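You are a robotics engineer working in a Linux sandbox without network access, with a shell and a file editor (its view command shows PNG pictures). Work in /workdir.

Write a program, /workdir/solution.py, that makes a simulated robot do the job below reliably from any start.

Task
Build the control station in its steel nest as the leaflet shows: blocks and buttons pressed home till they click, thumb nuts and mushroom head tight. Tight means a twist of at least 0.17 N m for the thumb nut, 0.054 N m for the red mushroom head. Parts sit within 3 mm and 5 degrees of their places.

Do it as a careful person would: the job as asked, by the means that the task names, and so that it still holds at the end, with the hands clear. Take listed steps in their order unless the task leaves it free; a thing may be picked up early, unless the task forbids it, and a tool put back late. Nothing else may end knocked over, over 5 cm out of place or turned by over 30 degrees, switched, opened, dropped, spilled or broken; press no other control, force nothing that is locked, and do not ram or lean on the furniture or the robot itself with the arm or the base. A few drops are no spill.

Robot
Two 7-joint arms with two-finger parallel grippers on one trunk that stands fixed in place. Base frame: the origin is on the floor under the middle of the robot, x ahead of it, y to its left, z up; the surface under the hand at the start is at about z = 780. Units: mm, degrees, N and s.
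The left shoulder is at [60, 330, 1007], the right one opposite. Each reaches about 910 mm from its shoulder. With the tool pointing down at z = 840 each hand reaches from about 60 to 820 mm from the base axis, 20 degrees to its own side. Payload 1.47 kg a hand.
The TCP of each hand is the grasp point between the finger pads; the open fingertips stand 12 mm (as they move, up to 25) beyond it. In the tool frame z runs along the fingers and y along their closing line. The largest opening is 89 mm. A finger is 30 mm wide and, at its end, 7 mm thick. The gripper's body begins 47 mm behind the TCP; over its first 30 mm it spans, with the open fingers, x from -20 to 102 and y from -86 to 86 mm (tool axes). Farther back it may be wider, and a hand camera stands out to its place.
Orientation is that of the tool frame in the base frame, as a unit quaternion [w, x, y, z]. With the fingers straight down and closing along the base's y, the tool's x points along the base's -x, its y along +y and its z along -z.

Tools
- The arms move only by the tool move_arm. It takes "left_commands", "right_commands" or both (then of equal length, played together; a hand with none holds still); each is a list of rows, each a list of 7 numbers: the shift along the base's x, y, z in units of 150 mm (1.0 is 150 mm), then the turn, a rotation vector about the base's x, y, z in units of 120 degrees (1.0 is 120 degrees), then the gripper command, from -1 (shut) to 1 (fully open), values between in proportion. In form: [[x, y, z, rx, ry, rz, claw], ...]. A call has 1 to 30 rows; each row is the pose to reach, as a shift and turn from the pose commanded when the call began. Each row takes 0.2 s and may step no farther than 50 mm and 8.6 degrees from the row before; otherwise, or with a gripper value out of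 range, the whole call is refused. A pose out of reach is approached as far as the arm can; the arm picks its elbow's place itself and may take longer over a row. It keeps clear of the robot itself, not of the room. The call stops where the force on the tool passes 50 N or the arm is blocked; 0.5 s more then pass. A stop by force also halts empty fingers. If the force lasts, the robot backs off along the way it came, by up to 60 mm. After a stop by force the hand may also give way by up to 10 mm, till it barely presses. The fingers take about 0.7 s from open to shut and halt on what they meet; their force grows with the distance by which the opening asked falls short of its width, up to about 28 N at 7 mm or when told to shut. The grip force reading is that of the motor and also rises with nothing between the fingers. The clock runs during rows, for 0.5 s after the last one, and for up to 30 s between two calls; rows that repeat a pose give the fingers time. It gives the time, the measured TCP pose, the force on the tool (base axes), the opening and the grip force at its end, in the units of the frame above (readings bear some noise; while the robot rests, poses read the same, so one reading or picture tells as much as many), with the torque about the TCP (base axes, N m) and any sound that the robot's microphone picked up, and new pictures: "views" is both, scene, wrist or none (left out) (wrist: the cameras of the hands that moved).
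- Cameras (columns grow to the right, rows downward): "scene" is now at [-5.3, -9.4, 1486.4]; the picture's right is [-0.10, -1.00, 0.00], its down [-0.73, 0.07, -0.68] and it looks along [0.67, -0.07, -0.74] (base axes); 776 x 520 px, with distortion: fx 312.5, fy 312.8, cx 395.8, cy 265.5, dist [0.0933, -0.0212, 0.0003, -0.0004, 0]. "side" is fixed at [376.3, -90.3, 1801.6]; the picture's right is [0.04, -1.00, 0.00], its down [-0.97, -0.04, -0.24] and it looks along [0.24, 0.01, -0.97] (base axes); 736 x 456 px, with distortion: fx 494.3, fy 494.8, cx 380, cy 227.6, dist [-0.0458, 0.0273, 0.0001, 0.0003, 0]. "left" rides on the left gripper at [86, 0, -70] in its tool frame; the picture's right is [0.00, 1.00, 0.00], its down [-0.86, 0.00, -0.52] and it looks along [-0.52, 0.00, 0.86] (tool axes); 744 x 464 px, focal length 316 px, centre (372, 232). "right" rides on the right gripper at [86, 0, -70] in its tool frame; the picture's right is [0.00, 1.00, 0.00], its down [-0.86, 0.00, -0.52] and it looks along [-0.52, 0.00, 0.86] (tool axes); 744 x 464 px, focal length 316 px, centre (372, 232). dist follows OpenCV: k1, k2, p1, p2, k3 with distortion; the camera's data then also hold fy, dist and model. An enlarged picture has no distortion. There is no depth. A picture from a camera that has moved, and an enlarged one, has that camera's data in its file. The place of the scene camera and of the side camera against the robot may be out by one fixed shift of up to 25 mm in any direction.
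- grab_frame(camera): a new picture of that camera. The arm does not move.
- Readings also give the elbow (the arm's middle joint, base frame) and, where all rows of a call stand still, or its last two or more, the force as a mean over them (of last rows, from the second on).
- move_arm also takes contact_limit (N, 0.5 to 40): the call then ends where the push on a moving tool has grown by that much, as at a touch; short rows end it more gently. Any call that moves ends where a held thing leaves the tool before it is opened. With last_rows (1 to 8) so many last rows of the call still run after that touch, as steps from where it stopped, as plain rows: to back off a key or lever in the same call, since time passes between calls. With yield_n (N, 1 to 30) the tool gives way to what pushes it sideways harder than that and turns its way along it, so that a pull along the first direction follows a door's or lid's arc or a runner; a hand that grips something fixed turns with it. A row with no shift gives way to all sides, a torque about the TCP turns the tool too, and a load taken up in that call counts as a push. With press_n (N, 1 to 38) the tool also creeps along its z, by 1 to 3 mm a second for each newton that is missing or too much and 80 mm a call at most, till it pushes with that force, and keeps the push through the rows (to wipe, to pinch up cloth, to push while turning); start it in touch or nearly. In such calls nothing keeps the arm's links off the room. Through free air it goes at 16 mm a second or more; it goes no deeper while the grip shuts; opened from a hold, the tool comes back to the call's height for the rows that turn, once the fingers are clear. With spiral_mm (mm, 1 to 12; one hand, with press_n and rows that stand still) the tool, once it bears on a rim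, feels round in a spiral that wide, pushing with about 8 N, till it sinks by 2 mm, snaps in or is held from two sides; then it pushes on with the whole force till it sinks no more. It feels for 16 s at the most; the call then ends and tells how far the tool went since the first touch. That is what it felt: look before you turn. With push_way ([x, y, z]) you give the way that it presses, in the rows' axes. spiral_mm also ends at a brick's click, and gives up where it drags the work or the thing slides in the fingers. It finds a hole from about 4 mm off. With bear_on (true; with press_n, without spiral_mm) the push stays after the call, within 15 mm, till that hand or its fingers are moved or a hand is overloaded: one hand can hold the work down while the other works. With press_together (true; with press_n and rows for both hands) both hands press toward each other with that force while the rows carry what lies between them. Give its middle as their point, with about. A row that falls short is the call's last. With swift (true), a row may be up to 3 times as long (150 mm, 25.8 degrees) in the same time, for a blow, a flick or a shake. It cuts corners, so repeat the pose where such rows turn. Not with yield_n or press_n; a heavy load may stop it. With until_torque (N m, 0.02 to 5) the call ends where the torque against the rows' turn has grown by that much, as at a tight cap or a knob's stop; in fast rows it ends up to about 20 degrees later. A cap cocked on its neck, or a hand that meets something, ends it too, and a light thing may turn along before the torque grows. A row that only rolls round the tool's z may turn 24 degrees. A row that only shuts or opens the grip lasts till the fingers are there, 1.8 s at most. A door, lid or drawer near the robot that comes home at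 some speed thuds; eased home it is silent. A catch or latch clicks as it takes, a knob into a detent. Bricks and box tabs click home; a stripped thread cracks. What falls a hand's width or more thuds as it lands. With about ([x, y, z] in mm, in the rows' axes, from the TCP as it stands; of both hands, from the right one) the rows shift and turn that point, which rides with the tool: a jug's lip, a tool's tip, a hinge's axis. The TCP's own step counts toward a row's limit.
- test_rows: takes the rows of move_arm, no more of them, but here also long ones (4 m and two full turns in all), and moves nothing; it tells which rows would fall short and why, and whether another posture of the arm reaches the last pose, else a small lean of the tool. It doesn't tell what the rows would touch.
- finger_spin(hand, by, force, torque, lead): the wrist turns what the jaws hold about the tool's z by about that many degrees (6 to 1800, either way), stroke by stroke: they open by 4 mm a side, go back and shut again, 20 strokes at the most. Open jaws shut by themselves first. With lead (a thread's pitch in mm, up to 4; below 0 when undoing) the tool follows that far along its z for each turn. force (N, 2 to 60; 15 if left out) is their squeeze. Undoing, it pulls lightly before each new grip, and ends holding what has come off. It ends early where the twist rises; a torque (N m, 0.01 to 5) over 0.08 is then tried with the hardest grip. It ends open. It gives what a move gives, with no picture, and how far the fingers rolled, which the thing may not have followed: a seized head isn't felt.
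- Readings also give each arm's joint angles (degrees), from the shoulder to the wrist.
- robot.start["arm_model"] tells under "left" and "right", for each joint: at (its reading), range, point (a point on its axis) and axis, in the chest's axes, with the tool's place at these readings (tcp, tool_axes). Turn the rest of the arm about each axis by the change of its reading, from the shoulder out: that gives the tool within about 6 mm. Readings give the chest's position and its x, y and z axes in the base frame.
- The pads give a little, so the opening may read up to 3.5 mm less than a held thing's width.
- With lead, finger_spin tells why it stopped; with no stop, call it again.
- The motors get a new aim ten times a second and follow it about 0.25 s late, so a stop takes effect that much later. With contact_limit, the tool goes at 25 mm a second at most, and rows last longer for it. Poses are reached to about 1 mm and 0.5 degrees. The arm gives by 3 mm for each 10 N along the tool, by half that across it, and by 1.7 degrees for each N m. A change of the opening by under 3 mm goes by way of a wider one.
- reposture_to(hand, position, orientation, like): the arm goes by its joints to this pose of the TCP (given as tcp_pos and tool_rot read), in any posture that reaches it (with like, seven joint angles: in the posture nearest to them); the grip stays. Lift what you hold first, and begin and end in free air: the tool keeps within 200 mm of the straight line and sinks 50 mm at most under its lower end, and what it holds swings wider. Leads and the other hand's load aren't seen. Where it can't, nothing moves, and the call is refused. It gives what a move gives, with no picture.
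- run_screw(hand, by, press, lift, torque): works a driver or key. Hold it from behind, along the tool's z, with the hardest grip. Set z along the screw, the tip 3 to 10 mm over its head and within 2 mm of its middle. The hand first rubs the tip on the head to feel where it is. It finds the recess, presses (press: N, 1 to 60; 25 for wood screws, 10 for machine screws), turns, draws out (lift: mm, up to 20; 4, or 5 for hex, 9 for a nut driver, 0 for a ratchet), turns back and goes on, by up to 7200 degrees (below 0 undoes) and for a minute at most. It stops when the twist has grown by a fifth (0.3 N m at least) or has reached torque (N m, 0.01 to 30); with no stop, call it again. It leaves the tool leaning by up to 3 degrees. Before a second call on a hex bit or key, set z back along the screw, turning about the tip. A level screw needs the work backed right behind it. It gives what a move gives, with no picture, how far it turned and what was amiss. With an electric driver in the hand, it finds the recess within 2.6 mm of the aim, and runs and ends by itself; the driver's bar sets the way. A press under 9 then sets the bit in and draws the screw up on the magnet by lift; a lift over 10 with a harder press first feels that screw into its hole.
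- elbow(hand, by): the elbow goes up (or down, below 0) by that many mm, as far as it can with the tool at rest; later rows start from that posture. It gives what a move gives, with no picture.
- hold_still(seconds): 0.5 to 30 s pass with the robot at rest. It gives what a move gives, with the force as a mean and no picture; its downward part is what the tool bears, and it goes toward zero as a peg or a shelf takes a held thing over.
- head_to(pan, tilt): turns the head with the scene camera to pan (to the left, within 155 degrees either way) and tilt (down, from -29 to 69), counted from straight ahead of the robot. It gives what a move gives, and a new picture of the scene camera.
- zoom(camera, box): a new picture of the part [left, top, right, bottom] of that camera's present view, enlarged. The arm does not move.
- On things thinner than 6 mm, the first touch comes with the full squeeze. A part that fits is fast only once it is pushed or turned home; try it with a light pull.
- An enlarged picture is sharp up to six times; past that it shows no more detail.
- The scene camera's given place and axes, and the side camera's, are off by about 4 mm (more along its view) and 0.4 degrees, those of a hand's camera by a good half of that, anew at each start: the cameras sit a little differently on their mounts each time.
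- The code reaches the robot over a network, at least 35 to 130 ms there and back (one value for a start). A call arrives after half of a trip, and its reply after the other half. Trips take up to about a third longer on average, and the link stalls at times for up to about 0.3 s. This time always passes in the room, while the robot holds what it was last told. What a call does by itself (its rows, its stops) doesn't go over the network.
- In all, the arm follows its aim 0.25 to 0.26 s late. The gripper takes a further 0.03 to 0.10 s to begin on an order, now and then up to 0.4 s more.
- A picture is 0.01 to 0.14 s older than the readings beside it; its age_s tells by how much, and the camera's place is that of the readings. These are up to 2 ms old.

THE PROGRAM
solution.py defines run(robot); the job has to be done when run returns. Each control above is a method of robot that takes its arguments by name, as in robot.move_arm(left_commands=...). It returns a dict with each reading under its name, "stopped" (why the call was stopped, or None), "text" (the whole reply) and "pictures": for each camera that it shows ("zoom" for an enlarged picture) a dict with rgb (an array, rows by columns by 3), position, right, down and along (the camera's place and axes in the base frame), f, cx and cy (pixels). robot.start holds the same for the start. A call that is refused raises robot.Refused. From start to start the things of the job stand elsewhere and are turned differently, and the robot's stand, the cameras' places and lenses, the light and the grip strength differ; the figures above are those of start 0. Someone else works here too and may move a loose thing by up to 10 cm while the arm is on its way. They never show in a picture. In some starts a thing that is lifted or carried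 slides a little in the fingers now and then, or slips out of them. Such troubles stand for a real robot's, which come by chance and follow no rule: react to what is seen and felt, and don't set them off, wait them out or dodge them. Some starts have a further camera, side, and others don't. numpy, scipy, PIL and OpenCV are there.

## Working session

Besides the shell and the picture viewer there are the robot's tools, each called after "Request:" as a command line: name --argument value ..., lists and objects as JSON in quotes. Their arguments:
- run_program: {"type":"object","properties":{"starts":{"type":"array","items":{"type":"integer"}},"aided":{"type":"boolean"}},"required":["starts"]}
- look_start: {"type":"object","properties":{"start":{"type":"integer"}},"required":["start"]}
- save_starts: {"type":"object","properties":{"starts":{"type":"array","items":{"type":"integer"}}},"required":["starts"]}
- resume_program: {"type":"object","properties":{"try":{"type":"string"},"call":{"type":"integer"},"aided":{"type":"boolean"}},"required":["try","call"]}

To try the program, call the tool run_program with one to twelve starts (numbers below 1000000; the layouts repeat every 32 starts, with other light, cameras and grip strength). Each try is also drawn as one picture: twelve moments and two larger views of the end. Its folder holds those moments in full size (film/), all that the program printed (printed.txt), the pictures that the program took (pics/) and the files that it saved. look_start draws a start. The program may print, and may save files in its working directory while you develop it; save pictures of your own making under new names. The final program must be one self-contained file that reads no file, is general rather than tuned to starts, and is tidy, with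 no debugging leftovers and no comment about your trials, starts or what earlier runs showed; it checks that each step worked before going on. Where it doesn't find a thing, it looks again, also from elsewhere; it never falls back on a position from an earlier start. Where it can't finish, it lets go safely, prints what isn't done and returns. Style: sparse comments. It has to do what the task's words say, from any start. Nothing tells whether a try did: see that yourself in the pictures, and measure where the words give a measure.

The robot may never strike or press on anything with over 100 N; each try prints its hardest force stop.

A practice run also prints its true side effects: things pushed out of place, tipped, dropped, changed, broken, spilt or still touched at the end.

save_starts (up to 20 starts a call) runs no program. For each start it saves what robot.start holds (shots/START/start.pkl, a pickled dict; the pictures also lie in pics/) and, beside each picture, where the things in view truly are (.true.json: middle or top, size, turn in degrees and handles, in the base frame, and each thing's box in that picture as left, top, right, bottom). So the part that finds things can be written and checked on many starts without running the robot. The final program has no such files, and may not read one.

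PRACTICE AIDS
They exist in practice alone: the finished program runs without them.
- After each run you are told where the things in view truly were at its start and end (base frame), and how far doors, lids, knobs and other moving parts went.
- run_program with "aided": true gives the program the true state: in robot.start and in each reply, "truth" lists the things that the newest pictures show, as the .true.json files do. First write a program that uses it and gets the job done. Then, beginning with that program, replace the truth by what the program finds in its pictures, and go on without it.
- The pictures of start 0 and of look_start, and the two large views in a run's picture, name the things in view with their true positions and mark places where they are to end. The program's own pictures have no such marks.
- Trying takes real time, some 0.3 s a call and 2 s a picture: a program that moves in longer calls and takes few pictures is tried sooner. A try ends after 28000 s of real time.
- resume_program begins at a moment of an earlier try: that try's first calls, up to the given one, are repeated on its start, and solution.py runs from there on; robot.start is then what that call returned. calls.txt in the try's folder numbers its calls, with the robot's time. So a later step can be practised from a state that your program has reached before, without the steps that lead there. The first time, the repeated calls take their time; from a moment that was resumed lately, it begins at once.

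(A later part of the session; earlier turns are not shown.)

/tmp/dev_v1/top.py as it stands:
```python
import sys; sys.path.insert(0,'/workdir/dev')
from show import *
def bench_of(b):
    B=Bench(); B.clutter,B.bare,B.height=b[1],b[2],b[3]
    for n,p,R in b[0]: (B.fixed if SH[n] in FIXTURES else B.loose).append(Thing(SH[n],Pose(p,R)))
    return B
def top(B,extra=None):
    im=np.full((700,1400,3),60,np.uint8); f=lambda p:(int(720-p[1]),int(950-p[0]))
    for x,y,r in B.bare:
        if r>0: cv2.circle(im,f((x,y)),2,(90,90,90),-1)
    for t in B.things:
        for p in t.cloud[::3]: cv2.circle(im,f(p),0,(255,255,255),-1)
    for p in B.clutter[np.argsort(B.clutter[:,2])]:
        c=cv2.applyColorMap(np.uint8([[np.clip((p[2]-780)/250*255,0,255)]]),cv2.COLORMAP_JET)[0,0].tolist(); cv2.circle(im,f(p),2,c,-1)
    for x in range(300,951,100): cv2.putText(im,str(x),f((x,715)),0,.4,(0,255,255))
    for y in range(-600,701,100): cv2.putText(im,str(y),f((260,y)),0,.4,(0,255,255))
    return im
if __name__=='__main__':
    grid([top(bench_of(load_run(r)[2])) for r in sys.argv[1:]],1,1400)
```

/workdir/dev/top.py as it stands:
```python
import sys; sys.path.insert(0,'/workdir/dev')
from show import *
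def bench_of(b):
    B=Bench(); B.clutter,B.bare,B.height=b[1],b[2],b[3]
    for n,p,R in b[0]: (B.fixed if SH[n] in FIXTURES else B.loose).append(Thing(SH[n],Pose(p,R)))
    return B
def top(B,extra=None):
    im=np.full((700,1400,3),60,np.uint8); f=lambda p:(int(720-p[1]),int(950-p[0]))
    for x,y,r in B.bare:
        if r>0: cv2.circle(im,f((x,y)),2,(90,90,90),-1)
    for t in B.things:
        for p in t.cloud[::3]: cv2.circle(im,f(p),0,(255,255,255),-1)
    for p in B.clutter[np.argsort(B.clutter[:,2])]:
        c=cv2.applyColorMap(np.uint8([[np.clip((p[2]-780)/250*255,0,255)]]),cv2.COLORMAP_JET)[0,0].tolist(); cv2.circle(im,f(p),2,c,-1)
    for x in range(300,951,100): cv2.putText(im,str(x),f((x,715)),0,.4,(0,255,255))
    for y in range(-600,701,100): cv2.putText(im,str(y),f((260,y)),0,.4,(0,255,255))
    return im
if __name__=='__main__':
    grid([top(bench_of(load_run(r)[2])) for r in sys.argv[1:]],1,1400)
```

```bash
    """Upright poses on bare bench, the handiest first."""''','''def free_spots(room, shape, near, rests):
    """Poses on bare bench, the handiest first."""''')
sub(F,'''            for yaw in (90, 0, 45, 135, 270, 180) if shape.symmetry else (0,):
                pose = upright([x, y, room.bench.height], yaw)
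''','''            for rest, yaw in product(rests, (90, 0, 45, 135, 270, 180) if shape.symmetry or rests[0][2, 2] < 1 else (0,)):
                pose = upright([x, y, room.bench.height], yaw) @ shape.resting(rest)
''')
sub(B,'''    def hides(self, points, eye):
        """Which points are hidden''','''    def resting(self, turn):
        """Its pose when turned so and set down with its middle over the origin."""
        pose = Pose(-turn @ self.middle, turn)
        return pose.raised(-pose(self.cloud)[:, 2].min())

    def hides(self, points, eye):
        """Which points are hidden''')
sub(C,'''        rest = Pose((0, 0, 0), turned).shifted(-turned @ shape.middle)
        rest = rest.raised(floor - rest(shape.cloud)[:, 2].min())
''','''        rest = shape.resting(turned).raised(floor)
''')
sub(F,'''def effort(arm, tool):
    return max(arm.strain(tool), arm.strain(tool.raised(HOVER)))
''','''def effort(arm, tool):
    """The arm's strain here and on its way down; the fingers must close along the level."""
    return max(arm.strain(tool), arm.strain(tool.raised(HOVER))) if abs(tool.R[2, 1]) < 0.45 else np.inf
''')
E
cat > dev/g_task.py <<'E'


# ---------------------------------------------------------------- the job

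class Step:
    """A part's seat on its base; it meets the base at entry over that seat, and a thread begins at thread."""

    def __init__(self, shape, base, offset, entry, hover=42, push=8, click=False, thread=0, pitch=0, torque=0):
        self.shape, self.base, self.offset, self.entry, self.hover = shape, base, offset, entry, hover
        self.push, self.click, self.thread, self.pitch, self.torque = push, click, thread, pitch, torque
        self.part, self.done = None, False

    def seat(self, bench):
        return bench.placed(self.base).pose @ self.offset


def leaflet():
    return [Step(BOX, NEST, Pose([0, 0, 10]), 8),
            *[Step(BLOCKS[colour], BOX, Pose([x, 0, 4]), 7, push=15, click=True) for colour, x in PLACES.items()],
            *[Step(GLAND, BOX, upright([104.5 * end, 0, 10], 90 - 90 * end), 20, push=6) for end in (1, -1)],
            Step(COVER, BOX, Pose([0, 0, 30]), 17, hover=48),
            *[Step(NUT, COVER, Pose([x, 0, 22]), 14, push=3, thread=6, pitch=1, torque=0.18) for x in STUDS],
            *[Step(BUTTONS[colour], COVER, Pose([x, 0, 12]), 10, push=14, click=True) for colour, x in PLACES.items()],
            Step(MUSHROOM, BUTTONS[RED], Pose([0, 0, 28]), 10, push=3, thread=5, pitch=1.25, torque=0.06)]


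SURVEY_BOX = 140, 0, 604, 289
STATIONS = [((560, 480, 320), -90, 0), ((560, 300, 320), -90, 0), ((530, 130, 320), -90, 0), ((470, 130, 260), 15, -20),
            ((530, 150, 320), 90, 0), ((560, 350, 320), 90, 0), ((480, 380, 260), 45, -20)]
FAR_STATIONS = [((480, 380, 300), 40, -48), ((480, 130, 300), 10, -48)]
FEEL_AROUND = np.vstack([radius * rim(1, 0.5)[start::step, :2] for radius, start, step in ((0.8, 0, 3), (1.6, 1, 2), (2.4, 0, 1))])
TORQUE_NOISE = 0.09


class Scout:
    """Moves the hands about, and keeps the map of the bench up to date."""

    def __init__(self, robot):
        self.arms = [Arm(robot, "left"), Arm(robot, "right")]
        self.bench, self.leads = Bench(), []

    def park(self, arm):
        if not arm.pose.near(arm.rest, 10, 10):
            arm.move(*route(arm, Room(self.bench), arm.rest))
            if arm.elbow_aside > 60:
                arm.take_posture(arm.rest)

    def go(self, arm, goal):
        for other in self.arms:
            if other is not arm:
                self.park(other)
        room = Room(self.bench)
        arm.move(*route(arm, room, room.lifted(arm, goal)))
        if arm.elbow_aside > 150:
            arm.lift_elbow()

    def stereo_views(self, arm, pose):
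        arm.claw, views = FULL_OPENING, []
        for side in (-1, 1):
            self.go(arm, pose.shifted(side * pose.R @ CAMERA.R @ [26, 14, 0]))
            views.append(arm.view(SURVEY_BOX))
        return views

    def tour(self, shift=(0, 0, 0)):
        """Pairs of views down on the bench, and across it."""
        views, far_views = [], []
        for arm in self.arms:
            for stations, taken in ((STATIONS, views), (FAR_STATIONS, far_views)):
                for (x, y, z), yaw, lean in stations:
                    place = vec(x, y * arm.side, self.bench.height + z) + shift
                    taken += self.stereo_views(arm, tool_pose(place, yaw * arm.side, lean))
        return views, far_views

    def finger_close_up(self, arm):
        for yaw in (-50, 50, -90):
            self.go(arm, tool_pose([430, 250 * arm.side, self.bench.height + 150], yaw * arm.side))
            view = arm.look(arm.pose(vec(*product((-15, 15), (-59, 59), (-22, 14)))), margin=18)
            view.fingers = Thing(finger_shape(FULL_OPENING), view.tool)
            if calibrate_on_fingers(view) > 0.75:
                return view
        raise Trouble("the hand camera does not show its fingers clearly")

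    def get_ready(self):
        bench = self.bench
        for arm in self.arms:
            arm.grip(FULL_OPENING)
            arm.take_posture(arm.rest)
        close_ups = [self.finger_close_up(arm) for arm in self.arms]
        views, far_views = self.tour()
        for arm in self.arms:
            balance(arm.lens, [view for view in views if view.lens is arm.lens])
        bench.search(views, WORK_AREA)
        for rough, reaches in ((True, (6, 4, 3, 2, 1.5)), (False, (2, 1.5, 1))):
            level = [bench.laid(thing) for thing in bench.things
                     if thing.shape not in TRAYS and (rough or thing.level)]
            bench.height += calibrate(close_ups, views, level, reaches)
            bench.review(views)
        self.take_stock(views, far_views)

    def take_stock(self, views, far_views):
        self.bench.search(views, WORK_AREA)
        self.bench.map_out(views, far_views)
        self.leads = self.bench.lumps()[-5:]

    def look_around(self, point):
        arm = min(self.arms, key=lambda arm: np.linalg.norm(point - arm.shoulder))
        out = (point - arm.shoulder) * [1, 1, 0]
        place = arm.shoulder + unit(out) * np.clip(np.linalg.norm(out) - 30, 350, 580)
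        place[0], place[2] = max(place[0], 340), self.bench.height + 250
        return [view for turn in (-60, 60) for view in self.stereo_views(arm, tool_pose(place, bearing(out) + turn))]

    def lose(self, part):
        for group in (self.bench.loose, self.bench.built):
            if part in group:
                group.remove(part)
        self.leads.append(part.middle)

    def find(self, shape):
        """Follows up the leads on all that is missing, and if need be tours the bench again from other places."""
        bench = self.bench
        for shift in ((-40, 0, -30), (20, 0, 30), None):
            while self.leads and bench.missing():
                point = self.leads.pop()
                views = self.look_around(point)
                bench.review(views)
                for fallen in (False, True):
                    if bench.missing():
                        bench.search(views, (point[:2] - 170, point[:2] + 170), fallen)
            self.leads.clear()
            if any(thing.shape is shape for thing in bench.loose + bench.fixed):
                return
            if shift:
                views, far_views = self.tour(shift)
                bench.review(views)
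                self.take_stock(views, far_views)
                self.leads += [thing.middle for thing in bench.built[:1]]
        raise Trouble(f"the {shape.name} was not found")


class Handler(Scout):
    """Picks parts up and puts them down."""

    def confirm(self, arm, part):
        """Refits the part in a close picture."""
        view, others = arm.look(part.cloud, margin=25), self.bench.around(part)
        found = self.bench.refined(part, [view] + part.views[:4] * (not part.level), others)
        if judge(found, [view], others)[0] < CERTAIN:
            found = best([self.bench.refined(part, [view], others), self.bench.best_turned(part, [view])])
        if found.score < SURE:
            self.bench.refuted.append(part)
            self.lose(part)
            raise Trouble("it is not where it was")
        part.adopt(found)

    def sight_load(self, arm, view):
        """Updates where the part sits in the fingers; True if the picture shows it clearly."""
        shape, pose, axes = arm.held.shape, view.tool @ arm.held.pose, about_z(tool_yaw(view.tool))
        found = fit(Thing(shape, pose), [view], (1.5, 0.5, 0.05, 0.05, 0.05, 1), (), (2.5, 1.5, 1, 0.7), axes)
        if not found.pose.near(pose, 0.5, 1) or not 0 < arm.held.edge_score < found.edge_score + 0.1:
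            starts = [nudged(pose, np.r_[0, 0, -drop, turn * axes[:, 1]], view.tool([0, 0, 15]))
                      for drop, turn in product((0, 4), (0, -10, 10))]
            free = [fit(Thing(shape, start), [view], (3, 0.5, 3, 2, 8, 1), (), axes=axes) for start in starts]
            found = plainer(found, max(free, key=lambda thing: thing.edge_score))
        if found.edge_score > SURE:
            arm.held.pose, arm.held.edge_score = view.tool.inverse() @ found.pose, found.edge_score
        view.loads.append(Thing(shape, view.tool @ arm.held.pose))
        return found.edge_score > SURE

    def pick(self, part, transfer):
        arm, grip = transfer.arm, transfer.grip
        planned = part.pose @ transfer.pick_spin @ grip.pose
        arm.claw = grip.opening
        self.go(arm, planned.raised(HOVER))
        self.confirm(arm, part)
        pose = part.pose @ transfer.pick_spin
        tool = pose @ grip.pose
        if not tool.near(planned, 12, 15) or effort(arm, tool) + Room(self.bench, part).crowding(tool, grip) == np.inf:
            raise Trouble("it needs another grip")
        arm.settle(tool.raised(HOVER - 10), 0.8, 2)
        arm.feel(tool, 4)
        if not arm.pose.near(tool, 3, 3):
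            self.lose(part)
            raise Trouble("something is in the way of the fingers")
        arm.grip(0)
        if abs(arm.width - grip.width + 1) > 3.5:
            self.lose(part)
            raise Trouble("the fingers missed it")
        x, _, z = arm.pose.inverse()(pose.p)
        self.bench.loose.remove(part)
        arm.held = Thing(part.shape, Pose([x, 0, z], grip.pose.R.T))
        if not self.sight_load(arm, arm.look(part.cloud)) or arm.feel(arm.aim.raised(22), 10):
            self.lose(self.let_go(arm))
            raise Trouble("the fingers have no good hold")

    def let_go(self, arm, play=7):
        part, arm.held = arm.load, None
        arm.grip(arm.width + play)
        return part

    def put_down(self, arm, pose):
        self.go(arm, pose.raised(HOVER) @ arm.held.pose.inverse())
        clear = self.sight_load(arm, arm.look(arm.load.cloud))
        tool = pose @ arm.held.pose.inverse()
        arm.feel(tool.raised(-5), 3)
        early = arm.pose.p[2] - tool.p[2]
        if early > 12:
            self.bench.bare[np.linalg.norm(self.bench.bare[:, :2] - pose.p[:2], axis=1) < 60, 2] = 0
            raise Trouble("the spot is taken")
        part = self.bench.laid(self.let_go(arm))
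        self.bench.loose.append(part)
        if early > 4 or not clear:
            self.lose(part)
        arm.move(arm.aim.raised(HOVER), step=20)

    def empty_hands(self):
        for arm in self.arms:
            if arm.held and arm.width < 10:
                self.lose(self.let_go(arm))
            elif arm.held:
                room, shape, hold = Room(self.bench), arm.held.shape, arm.held.pose.inverse()
                rests = [max(shape.rests, key=lambda rest: rest[2] @ arm.load.pose.R[2])]
                poses = (spot @ spin for spot in free_spots(room, shape, arm.pose.p, rests) for spin in spins(shape))
                fitting = (pose for pose in poses if effort(arm, pose @ hold) < 2 and room.for_arm(arm, pose @ hold) > 1)
                self.put_down(arm, next(fitting, self.bench.laid(arm.load).pose))
            elif arm.claw == 0:
                arm.grip(arm.width + 8)

    def relay(self, part, seat=None):
        """A move to a free spot: upright and in reach of the seat, or on its side if it stands on its head."""
        room, shape, overturned = Room(self.bench, part), part.shape, part.pose.tilt > 135
        source, goal = Site(room, shape, part.pose), seat and Site(room, shape, seat)
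        near = (part.pose.p + seat.p) / 2 if seat and part.pose.tilt < 45 else part.pose.p
        for spot in islice(free_spots(room, shape, near, shape.rests[1:-1] if overturned else shape.rests[:1]), 60):
            stop = Site(room, shape, spot)
            if overturned or not seat or best_transfer(self.arms, stop, goal, 9):
                there = best_transfer(self.arms, source, stop, 24)
                if there:
                    return there
        return None

    def plan(self, shape, seat):
        """The next move: a part to its seat, or to a spot from where it can get there, or a neighbour out of its way."""
        parts, moves = [thing for thing in self.bench.loose if thing.shape is shape], []
        for part in parts:
            room = Room(self.bench, part)
            direct = best_transfer(self.arms, Site(room, shape, part.pose), Site(room, shape, seat), 14)
            relay = None if direct and direct.cost < 9 else self.relay(part, seat)
            moves += [(move.cost + 5 * (move is relay), part, move, move is direct) for move in (direct, relay) if move]
        if moves:
            return min(moves, key=first)[1:]
        centres = vec(seat.p, *[part.middle for part in parts])
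        for distance, other in sorted(((gap(other.cloud, centres, centres), other) for other in self.bench.loose), key=first):
            relay = distance < 60 and other not in parts and self.relay(other)
            if relay:
                return other, relay, False
        for part in parts:
            self.bench.refuted.append(part)
            self.lose(part)
        raise Trouble("no hand can get hold of it")


class Builder(Handler):
    """Puts the parts in their places."""

    def __init__(self, robot):
        super().__init__(robot)
        self.steps = leaflet()

    def sight_seat(self, step, views):
        base = self.bench.placed(step.base)
        found = fit(base, views, (1.5, 1.5, 0.05, 0.05, 0.05, 0.3), self.bench.around(base), (4, 2.5, 1.5, 1, 0.7))
        return (found if found.edge_score > SURE else base).pose @ step.offset

    def feel_in(self, arm, step, seat):
        """Slides the part about under a light push till it sinks in; True if it did."""
        arm.press(3, rows=6)
        for offset in FEEL_AROUND:
            miss = arm.load.pose.p - seat.p
            if miss[2] < step.entry - 2.8:
                return True
            caught = miss[2] < step.entry - 1.5 or np.linalg.norm(arm.force[:2]) > 5
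            arm.press(3, rows=3, slide=0.15 * arm.force[:2] if caught else np.clip(offset - miss[:2], -2, 2))
        return False

    def enter(self, arm, step, transfer):
        """Brings the held part over its seat and lowers it in; gives the seat as seen from close by."""
        def tool(height):
            return (seat @ transfer.goal_spin).raised(height) @ arm.held.pose.inverse()

        def sight():
            views.append(arm.look(arm.load.cloud, window))
            if not self.sight_load(arm, views[-1]):
                raise Trouble("it sits badly in the fingers")
            return self.sight_seat(step, views)

        seat, views, aside = step.seat(self.bench), [], min(70, step.shape.radius + 12)
        window = self.bench.placed(step.base).cloud
        window = window[np.linalg.norm(window - seat.p, axis=1) < step.shape.radius + 35]
        self.go(arm, min((tool(step.hover) @ Pose([0, y, 0]) for y in (-aside, aside)), key=arm.strain))
        seat = sight()
        for _ in range(2):
            if effort(arm, tool(step.thread)) + Room(self.bench).crowding(tool(step.thread), transfer.grip) == np.inf:
                raise Trouble("it cannot be put in with this hold")
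            arm.move(tool(step.hover))
            arm.move(tool(step.entry + 5), step=15)
            seat = sight()
            arm.settle(tool(step.entry + 3))
            if self.feel_in(arm, step, seat):
                return seat
            arm.move(tool(step.entry + 8), step=15)
            seat = sight()
        raise Trouble("it does not go in")

    def push_home(self, arm, step, seat, clicks):
        for push in (step.push, step.push + 10 * step.click, step.push + 18 * step.click):
            arm.press(push, rows=8)
            down = arm.load.pose.p[2] - seat.p[2] < step.thread + 2.5
            if arm.clicks > clicks if step.click else down:
                return
        arm.press(1)
        if not step.click or not arm.feel(arm.aim.raised(8), 5) or not down:
            arm.feel(arm.aim.raised(step.entry + 5), 10)
            if arm.stopped:
                self.lose(self.let_go(arm))
            raise Trouble("it does not go home")

    def seated(self, step, part, views, height):
        """The part as the views show it, if that is at this height over its seat."""
        seat, others = step.seat(self.bench).raised(height), self.bench.around(part)
        expected = min((seat @ spin for spin in spins(step.shape)), key=lambda pose: np.linalg.norm(pose.R - part.pose.R))
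        found = fit(Thing(step.shape, expected), views, (1, 1, 0.3, 0.3, 0.3, 1), others, (2.5, 1.5, 1))
        return found if found.score > DOUBTFUL and found.pose.near(expected, 2.8, 4) else None

    def verify(self, arm, step, part, height=0):
        arm.move(arm.aim.raised(50), step=20)
        return (self.seated(step, part, [arm.look(part.cloud, margin=40)], height)
                or self.seated(step, part, self.look_around(part.middle), height))

    def install(self, arm, step, transfer):
        clicks = arm.clicks
        self.push_home(arm, step, self.enter(arm, step, transfer), clicks)
        part = self.let_go(arm, transfer.grip.opening - transfer.grip.width)
        step.part = self.verify(arm, step, part, step.thread) or (part if step.click else None)
        if step.part is None:
            self.lose(part)
            raise Trouble("it is not in its place")
        self.bench.built.append(step.part)
        step.done = not step.thread

    def widest_stroke(self, step):
        """The arm, the grip and the yaws between which the part is best turned."""
        room, place, strokes = Room(self.bench, step.part), step.seat(self.bench).p, []
        for arm, grip in product(self.arms, [grip for grip in GRIPS[step.shape] if grip.centred and grip.cost < 4]):
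            yaws = bearing(place - arm.shoulder) + 180 + np.arange(145, -146, -10)
            tools = [upright(place, yaw) @ grip.pose for yaw in yaws]
            costs = [max(effort(arm, tool), room.crowding(tool, grip) - 6) for tool in tools]
            for free, run_of in groupby(zip(costs, yaws), key=lambda pair: pair[0] < np.inf):
                own_costs, own_yaws = zip(*run_of)
                if free and len(own_yaws) > 4:
                    cost = 60 / len(own_yaws) + np.mean(own_costs) + grip.cost + arm.tried[step]
                    strokes.append((cost + arm.pose.near(arm.rest, 10, 10), arm, grip, own_yaws[0], own_yaws[-1]))
        if not strokes:
            raise Trouble("no hand can turn it")
        return min(strokes, key=first)[1:]

    def tighten(self, arm, step, most, about):
        """Turns on in small steps; True as soon as the readings leave no doubt that it is tight."""
        twists = []
        for _ in range(int(most / 2.5)):
            arm.turn(2.5, about)
            twists.append(arm.torque[2])
            if any(np.mean(twists[-n:]) - TORQUE_NOISE / np.sqrt(n) > step.torque for n in range(1, len(twists) + 1)):
                return True
            if len(twists) > 11 and np.mean(twists[-12:]) < 0.3 * step.torque:
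                break
        return False

    def screw(self, step):
        """Turns the part down its thread stroke by stroke, and the last bit gently."""
        arm, grip, start, end = self.widest_stroke(step)
        arm.tried[step] += 1
        place, turned, felt = step.part.pose.p * [1, 1, 0] + step.seat(self.bench).p * UP, 0, False
        about = None if grip.pose.tilt > 179 else place
        arm.claw = grip.opening
        self.go(arm, upright(place, start).raised(step.thread + 30) @ grip.pose)
        for _ in range(int((step.thread / step.pitch + 4) * 360 / (start - end))):
            height = max(0, step.thread - turned / 360 * step.pitch - 0.5)
            arm.settle(upright(place, start).raised(height) @ grip.pose, 0.6, 2)
            arm.grip(0)
            if abs(arm.width - grip.width) > 4:
                break
            if felt and self.tighten(arm, step, min(100, start - end), about):
                step.done = True
                break
            if not felt:
                arm.turn(start - end, about, until_torque=0.65 * step.torque)
            felt = bool(arm.stopped)
            stroke = (start - tool_yaw(arm.pose) + 10) % 360 - 10
            turned += stroke
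            arm.grip(grip.opening)
            arm.turn(-max(stroke, 1), about)
        arm.grip(grip.opening)
        down = self.verify(arm, step, step.part)
        step.done = step.done and down is not None
        if down:
            step.part.adopt(down)
        elif not any(self.verify(arm, step, step.part, height) for height in (step.thread, step.thread / 2)):
            self.lose(step.part)
            step.part = None
        if not step.done:
            raise Trouble("it is not tight")

    def advance(self, step):
        self.empty_hands()
        if step.part:
            return self.screw(step)
        self.find(step.shape)
        part, transfer, direct = self.plan(step.shape, step.seat(self.bench).raised(step.thread))
        transfer.arm.tried[transfer.grip] += 1
        self.pick(part, transfer)
        if direct:
            self.install(transfer.arm, step, transfer)
        else:
            self.put_down(transfer.arm, transfer.goal)
        transfer.arm.tried[transfer.grip] -= 1

    def build(self):
        self.get_ready()
        self.find(NEST)
        for step in self.steps:
            for _ in range(14):
                if not step.done:
                    attempt(step.shape.name, self.advance, step)
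            if not step.done:
                break

    def stand_clear(self):
        self.empty_hands()
        for arm in self.arms:
            self.park(arm)


def attempt(what, action, *arguments):
    try:
        action(*arguments)
        return True
    except Trouble as trouble:
        print(f"{what}: {trouble}")
        return False


def run(robot):
    builder = Builder(robot)
    attempt("looking over the bench", builder.build)
    for _ in range(3):
        if attempt("standing clear", builder.stand_clear):
            break
    left = [step.shape.name for step in builder.steps if not step.done]
    print("Not done: " + ", ".join(left) if left else "The control station is built.")
E
python3 - <<'E'
def sub(f,a,b,n=1):
    s=open(f).read(); assert s.count(a)>=1,(f,a); open(f,'w').write(s.replace(a,b) if n==0 else s.replace(a,b,n))
Z='/workdir/dev/z_debug.py'
s=open(Z).read(); i=s.index("@hook(Builder,'get_ready')"); j=s.index("_init=Trouble.__init__")
s=s[:i]+'''@hook(Arm,'read')
def _(f,arm,reply,aim=None):
    f(arm,reply,aim); arm.joints=np.round(reply[arm.name+'_joint angles']).astype(int)
@hook(Builder,'get_ready')
def _(f,b):
    f(b); T=[t for e in D.log for t in e['truth']]
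    say('height %.2f'%b.bench.height,'missing',[s.name for s in b.bench.missing()],'clutter',len(b.bench.clutter),'leads',len(b.leads),'real %.0f'%(time.time()-D.t0))
    for t in b.bench.things: say('  thing',t.shape.name,'%.2f'%t.score,t.level,t.pose.p.round(),round(t.pose.yaw),truth_of(t.shape,t.pose,T))
    D.bench=([(t.shape.name,t.pose.p,t.pose.R) for t in b.bench.things],b.bench.clutter,b.bench.bare,b.bench.height)
@hook(Builder,'plan')
def _(f,b,shape,seat):
    D.states.append((D.calls,shape.name,[[(t.shape.name,t.pose.p,t.pose.R) for t in g] for g in (b.bench.fixed,b.bench.loose,b.bench.built)]))
    part,t,direct=r=f(b,shape,seat); g=t.grip
    say('PLAN',part.shape.name,part.pose.p.round(),'direct' if direct else 'relay to %s'%t.goal.p.round(),t.arm.name,'cost %.1f'%t.cost,'w',g.width,'op',g.opening,(g.pose@Pose([0,0,tip_reach(g.width)])).p.round(1),'lean %.0f'%(180-g.pose.tilt),'real %.0f'%(time.time()-D.t0)); return r
@hook(Builder,'widest_stroke')
def _(f,b,step):
    arm,g,s,e=r=f(b,step); say('STROKE',arm.name,round(s),round(e),(g.pose@Pose([0,0,tip_reach(g.width)])).p.round(1),'op',g.opening,'lean %.0f'%(180-g.pose.tilt)); return r
@hook(Arm,'look')
def _(f,arm,*a,**k):
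    D.view=f(arm,*a,**k); return D.view
@hook(Builder,'confirm')
def _(f,b,arm,part):
    try: f(b,arm,part)
    finally: mark(D.view,'confirm' if part.level else 'confirm(free)',part)
@hook(Builder,'sight_load')
def _(f,b,arm,view):
    p=arm.held.pose; r=f(b,arm,view)
    t=Thing(arm.held.shape,view.tool@arm.held.pose); t.score=arm.held.edge_score; mark(view,'load' if r else 'load UNCLEAR',t)
    if not p.near(arm.held.pose,1,2): say('      SHIFT',arm.held.pose.p-p.p,rotvec_of(arm.held.pose.R@p.R.T),'w',arm.width)
    return r
@hook(Builder,'sight_seat')
def _(f,b,step,views):
    seat=f(b,step,views); base=Thing(step.base,seat@step.offset.inverse()); base.score=judge(base,views,b.bench.around(b.bench.placed(step.base)))[1]; mark(views[-1],'base',base); D.seat=seat
    say('      moved',seat.p-step.seat(b.bench).p); return seat
@hook(Builder,'seated')
def _(f,b,step,part,views,height):
    r=f(b,step,part,views,height); mark(views[0],'verify' if r else 'verify FAILED',r or part); say('      off seat',(r or part).pose.p-step.seat(b.bench).p); return r
@hook(Arm,'press')
def _(f,arm,force,*a,**k):
    o=lambda:((arm.pose@arm.held.pose).p-D.seat.p).round(1) if arm.held else arm.pose.p
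    o0=o(); f(arm,force,*a,**k); say('  slide' if 'slide' in k else '  press',force,o0,'->',o(),'F',arm.force,'w',arm.width)
@hook(Arm,'settle')
def _(f,arm,goal,*a,**k):
    c=D.calls; f(arm,goal,*a,**k); say('  settle',D.calls-c,(arm.pose.p-goal.p).round(1),rotvec_of(arm.pose.R@goal.R.T).round(1))
@hook(Arm,'feel')
def _(f,arm,goal,*a,**k):
    r=f(arm,goal,*a,**k); say('  feel',r,(arm.pose.p-goal.p).round(1),'F',arm.force); return r
@hook(Arm,'turn')
def _(f,arm,deg,*a,**k):
    j=arm.twist; f(arm,deg,*a,**k)
    if arm.claw<arm.width-0.5 and deg>0: say('  roll %.0f did %.1f'%(deg,j-arm.twist),arm.pose.p,'T',arm.torque,'F',arm.force,'w',arm.width)
@hook(Arm,'move')
def _(f,arm,*goals,**k):
    f(arm,*goals,**k)
    if not arm.pose.near(goals[-1],2.5,1.5) and k.get('step')!=20: say('  MOVE OFF',arm.name,arm.pose.p-goals[-1].p,goals[-1].p,arm.joints)
    if len(goals)>1: say('  went',arm.name,arm.pose.p.round(),round(tool_yaw(arm.pose)),arm.joints,'aside %.0f'%arm.elbow_aside,np.round(arm.posture(arm.pose)))
@hook(Arm,'lift_elbow')
def _(f,arm):
    f(arm); say('  ELBOW',arm.name,arm.joints,'aside %.0f'%arm.elbow_aside)
@hook(Arm,'take_posture')
def _(f,arm,pose):
    f(arm,pose); say('  POSTURE',arm.name,arm.joints,'aside %.0f'%arm.elbow_aside)
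'''+s[j:]
s=s.replace("views=[]\n","views=[]; states=[]\n",1).replace("getattr(D,'bench',None))","getattr(D,'bench',None),D.states)")
open(Z,'w').write(s)
E
sh dev/make.sh; cat > /tmp/p4.py <<'E'
import sys; sys.path.insert(0,'/workdir/dev')
from top import *
class R:
    start={'chest position':[0,0,1007],'text':'','stopped':None,**{h+k:v for h in('left','right') for k,v in {'_tool_rot':[0,0,1,0],'_tcp_pos':[400,0,1000],'_contact_force':[0,0,0],'_wrist_torque':[0,0,0],'_gripper_width':89,'_joint angles':[0]*7,'_elbow':[0,0,0]}.items()}}
if __name__=='__main__':
  b=Builder(R); a=b.arms[0]
  for (x,y,z),yaw,lean in STATIONS+FAR_STATIONS:
    p=tool_pose([x,y,780+z],yaw,lean); print(p.p,yaw,lean,np.round(a.posture(p)),a.strain(p))
  for run in ('013_start11','013_start1','013_start3','013_start14'):
    log,lenses,bench=load_run(run); B=Bench(); B.height=bench[3]; t0=time.time()
    views=[view_of(e,lenses) for e in log[2:30]]; B.search(views,WORK_AREA)
    T=[t for v in views for t in v.truth]
    print(run,time.time()-t0,[s.name for s in B.missing()],[(t.shape.name,round(t.score,2)) for t in B.things if t.score<0.65])
    print(' worst',max(min(np.linalg.norm(t.middle[:2]-u['centre'][:2]) for u in T if NAMES.get(u['name']) is t.shape) for t in B.things))
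E
python3 /tmp/p4.py
```

```text
1845 solution.py
[ 560.  480. 1100.] -90 0 [561.  73.  96.] 0.18325188941501597
[ 560.  300. 1100.] -90 0 [544.  93.  95.] 0.23358407590612631
[ 530.  130. 1100.] -90 0 [552. 113.  95.] 0.2826282522911826
[ 470.  130. 1040.] 15 -20 [ 408. -127.   69.] 0.3170985520185935
[ 530.  150. 1100.] 90 0 [546. -69.  95.] 0.17261055817341958
[ 560.  350. 1100.] 90 0 [544. -92.  95.] 0.23072652510659636
[ 480.  380. 1040.] 45 -20 [ 379. -129.   69.] 0.3236018872306304
[ 480.  380. 1080.] 40 -48 [ 313. -108.   57.] 0.2709389848063204
[ 480.  130. 1080.] 10 -48 [ 347. -107.   56.] 0.2671204817622553
013_start11 55.03056764602661 ['gland'] [('housing tray', np.float64(0.51)), ('gland', np.float64(0.46))]
 worst 3.316695958349595
013_start1 60.3347704410553 ['red contact block', 'gland', 'gland'] [('housing tray', np.float64(0.44)), ('box', np.float64(0.56)), ('stop actuator', np.float64(0.64)), ('pilot lens', np.float64(0.61))]
 worst 1.0509531067215998
013_start3 49.12809157371521 [] [('housing tray', np.float64(0.65)), ('pilot lens', np.float64(0.62)), ('run button', np.float64(0.55))]
 worst 1.3323197101041366
013_start14 51.773003816604614 [] [('housing tray', np.float64(0.53)), ('pilot lens', np.float64(0.62)), ('gland', np.float64(0.48))]
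 worst 1.9292837543345387
```

```bash
cd /workdir; ls; ls dev; wc -l dev/*.py; cat /tmp/p4.py
```

```text
dev
pics
runs
shots
solution.py
start0
a_base.py
b_shapes.py
c_vision.py
clean.py
d_arm.py
dims.py
dims2.py
e1.py
e2.py
e3.py
e4.py
e5.py
e6.py
e7.py
e8.py
e_bench.py
f_plan.py
g_task.py
geo0.py
lg.sh
lib.py
make.sh
mont.py
mounts.pkl
old_arm.py
show.py
top.py
tri.py
v1.py
x0.py
z_debug.py
   109 dev/a_base.py
   278 dev/b_shapes.py
   394 dev/c_vision.py
  1724 dev/clean.py
   157 dev/d_arm.py
   103 dev/dims.py
     9 dev/dims2.py
    19 dev/e1.py
    19 dev/e2.py
    16 dev/e3.py
    24 dev/e4.py
    24 dev/e5.py
    13 dev/e6.py
    31 dev/e7.py
    45 dev/e8.py
   147 dev/e_bench.py
   180 dev/f_plan.py
   459 dev/g_task.py
    66 dev/geo0.py
    20 dev/lib.py
    11 dev/mont.py
   129 dev/old_arm.py
    41 dev/show.py
    19 dev/top.py
    32 dev/tri.py
     7 dev/v1.py
    73 dev/x0.py
   121 dev/z_debug.py
  4270 total
import sys; sys.path.insert(0,'/workdir/dev')
from top import *
class R:
    start={'chest position':[0,0,1007],'text':'','stopped':None,**{h+k:v for h in('left','right') for k,v in {'_tool_rot':[0,0,1,0],'_tcp_pos':[400,0,1000],'_contact_force':[0,0,0],'_wrist_torque':[0,0,0],'_gripper_width':89,'_joint angles':[0]*7,'_elbow':[0,0,0]}.items()}}
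if __name__=='__main__':
  b=Builder(R); a=b.arms[0]
  for (x,y,z),yaw,lean in STATIONS+FAR_STATIONS:
    p=tool_pose([x,y,780+z],yaw,lean); print(p.p,yaw,lean,np.round(a.posture(p)),a.strain(p))
  for run in ('013_start11','013_start1','013_start3','013_start14'):
    log,lenses,bench=load_run(run); B=Bench(); B.height=bench[3]; t0=time.time()
    views=[view_of(e,lenses) for e in log[2:30]]; B.search(views,WORK_AREA)
    T=[t for v in views for t in v.truth]
    print(run,time.time()-t0,[s.name for s in B.missing()],[(t.shape.name,round(t.score,2)) for t in B.things if t.score<0.65])
    print(' worst',max(min(np.linalg.norm(t.middle[:2]-u['centre'][:2]) for u in T if NAMES.get(u['name']) is t.shape) for t in B.things))
```

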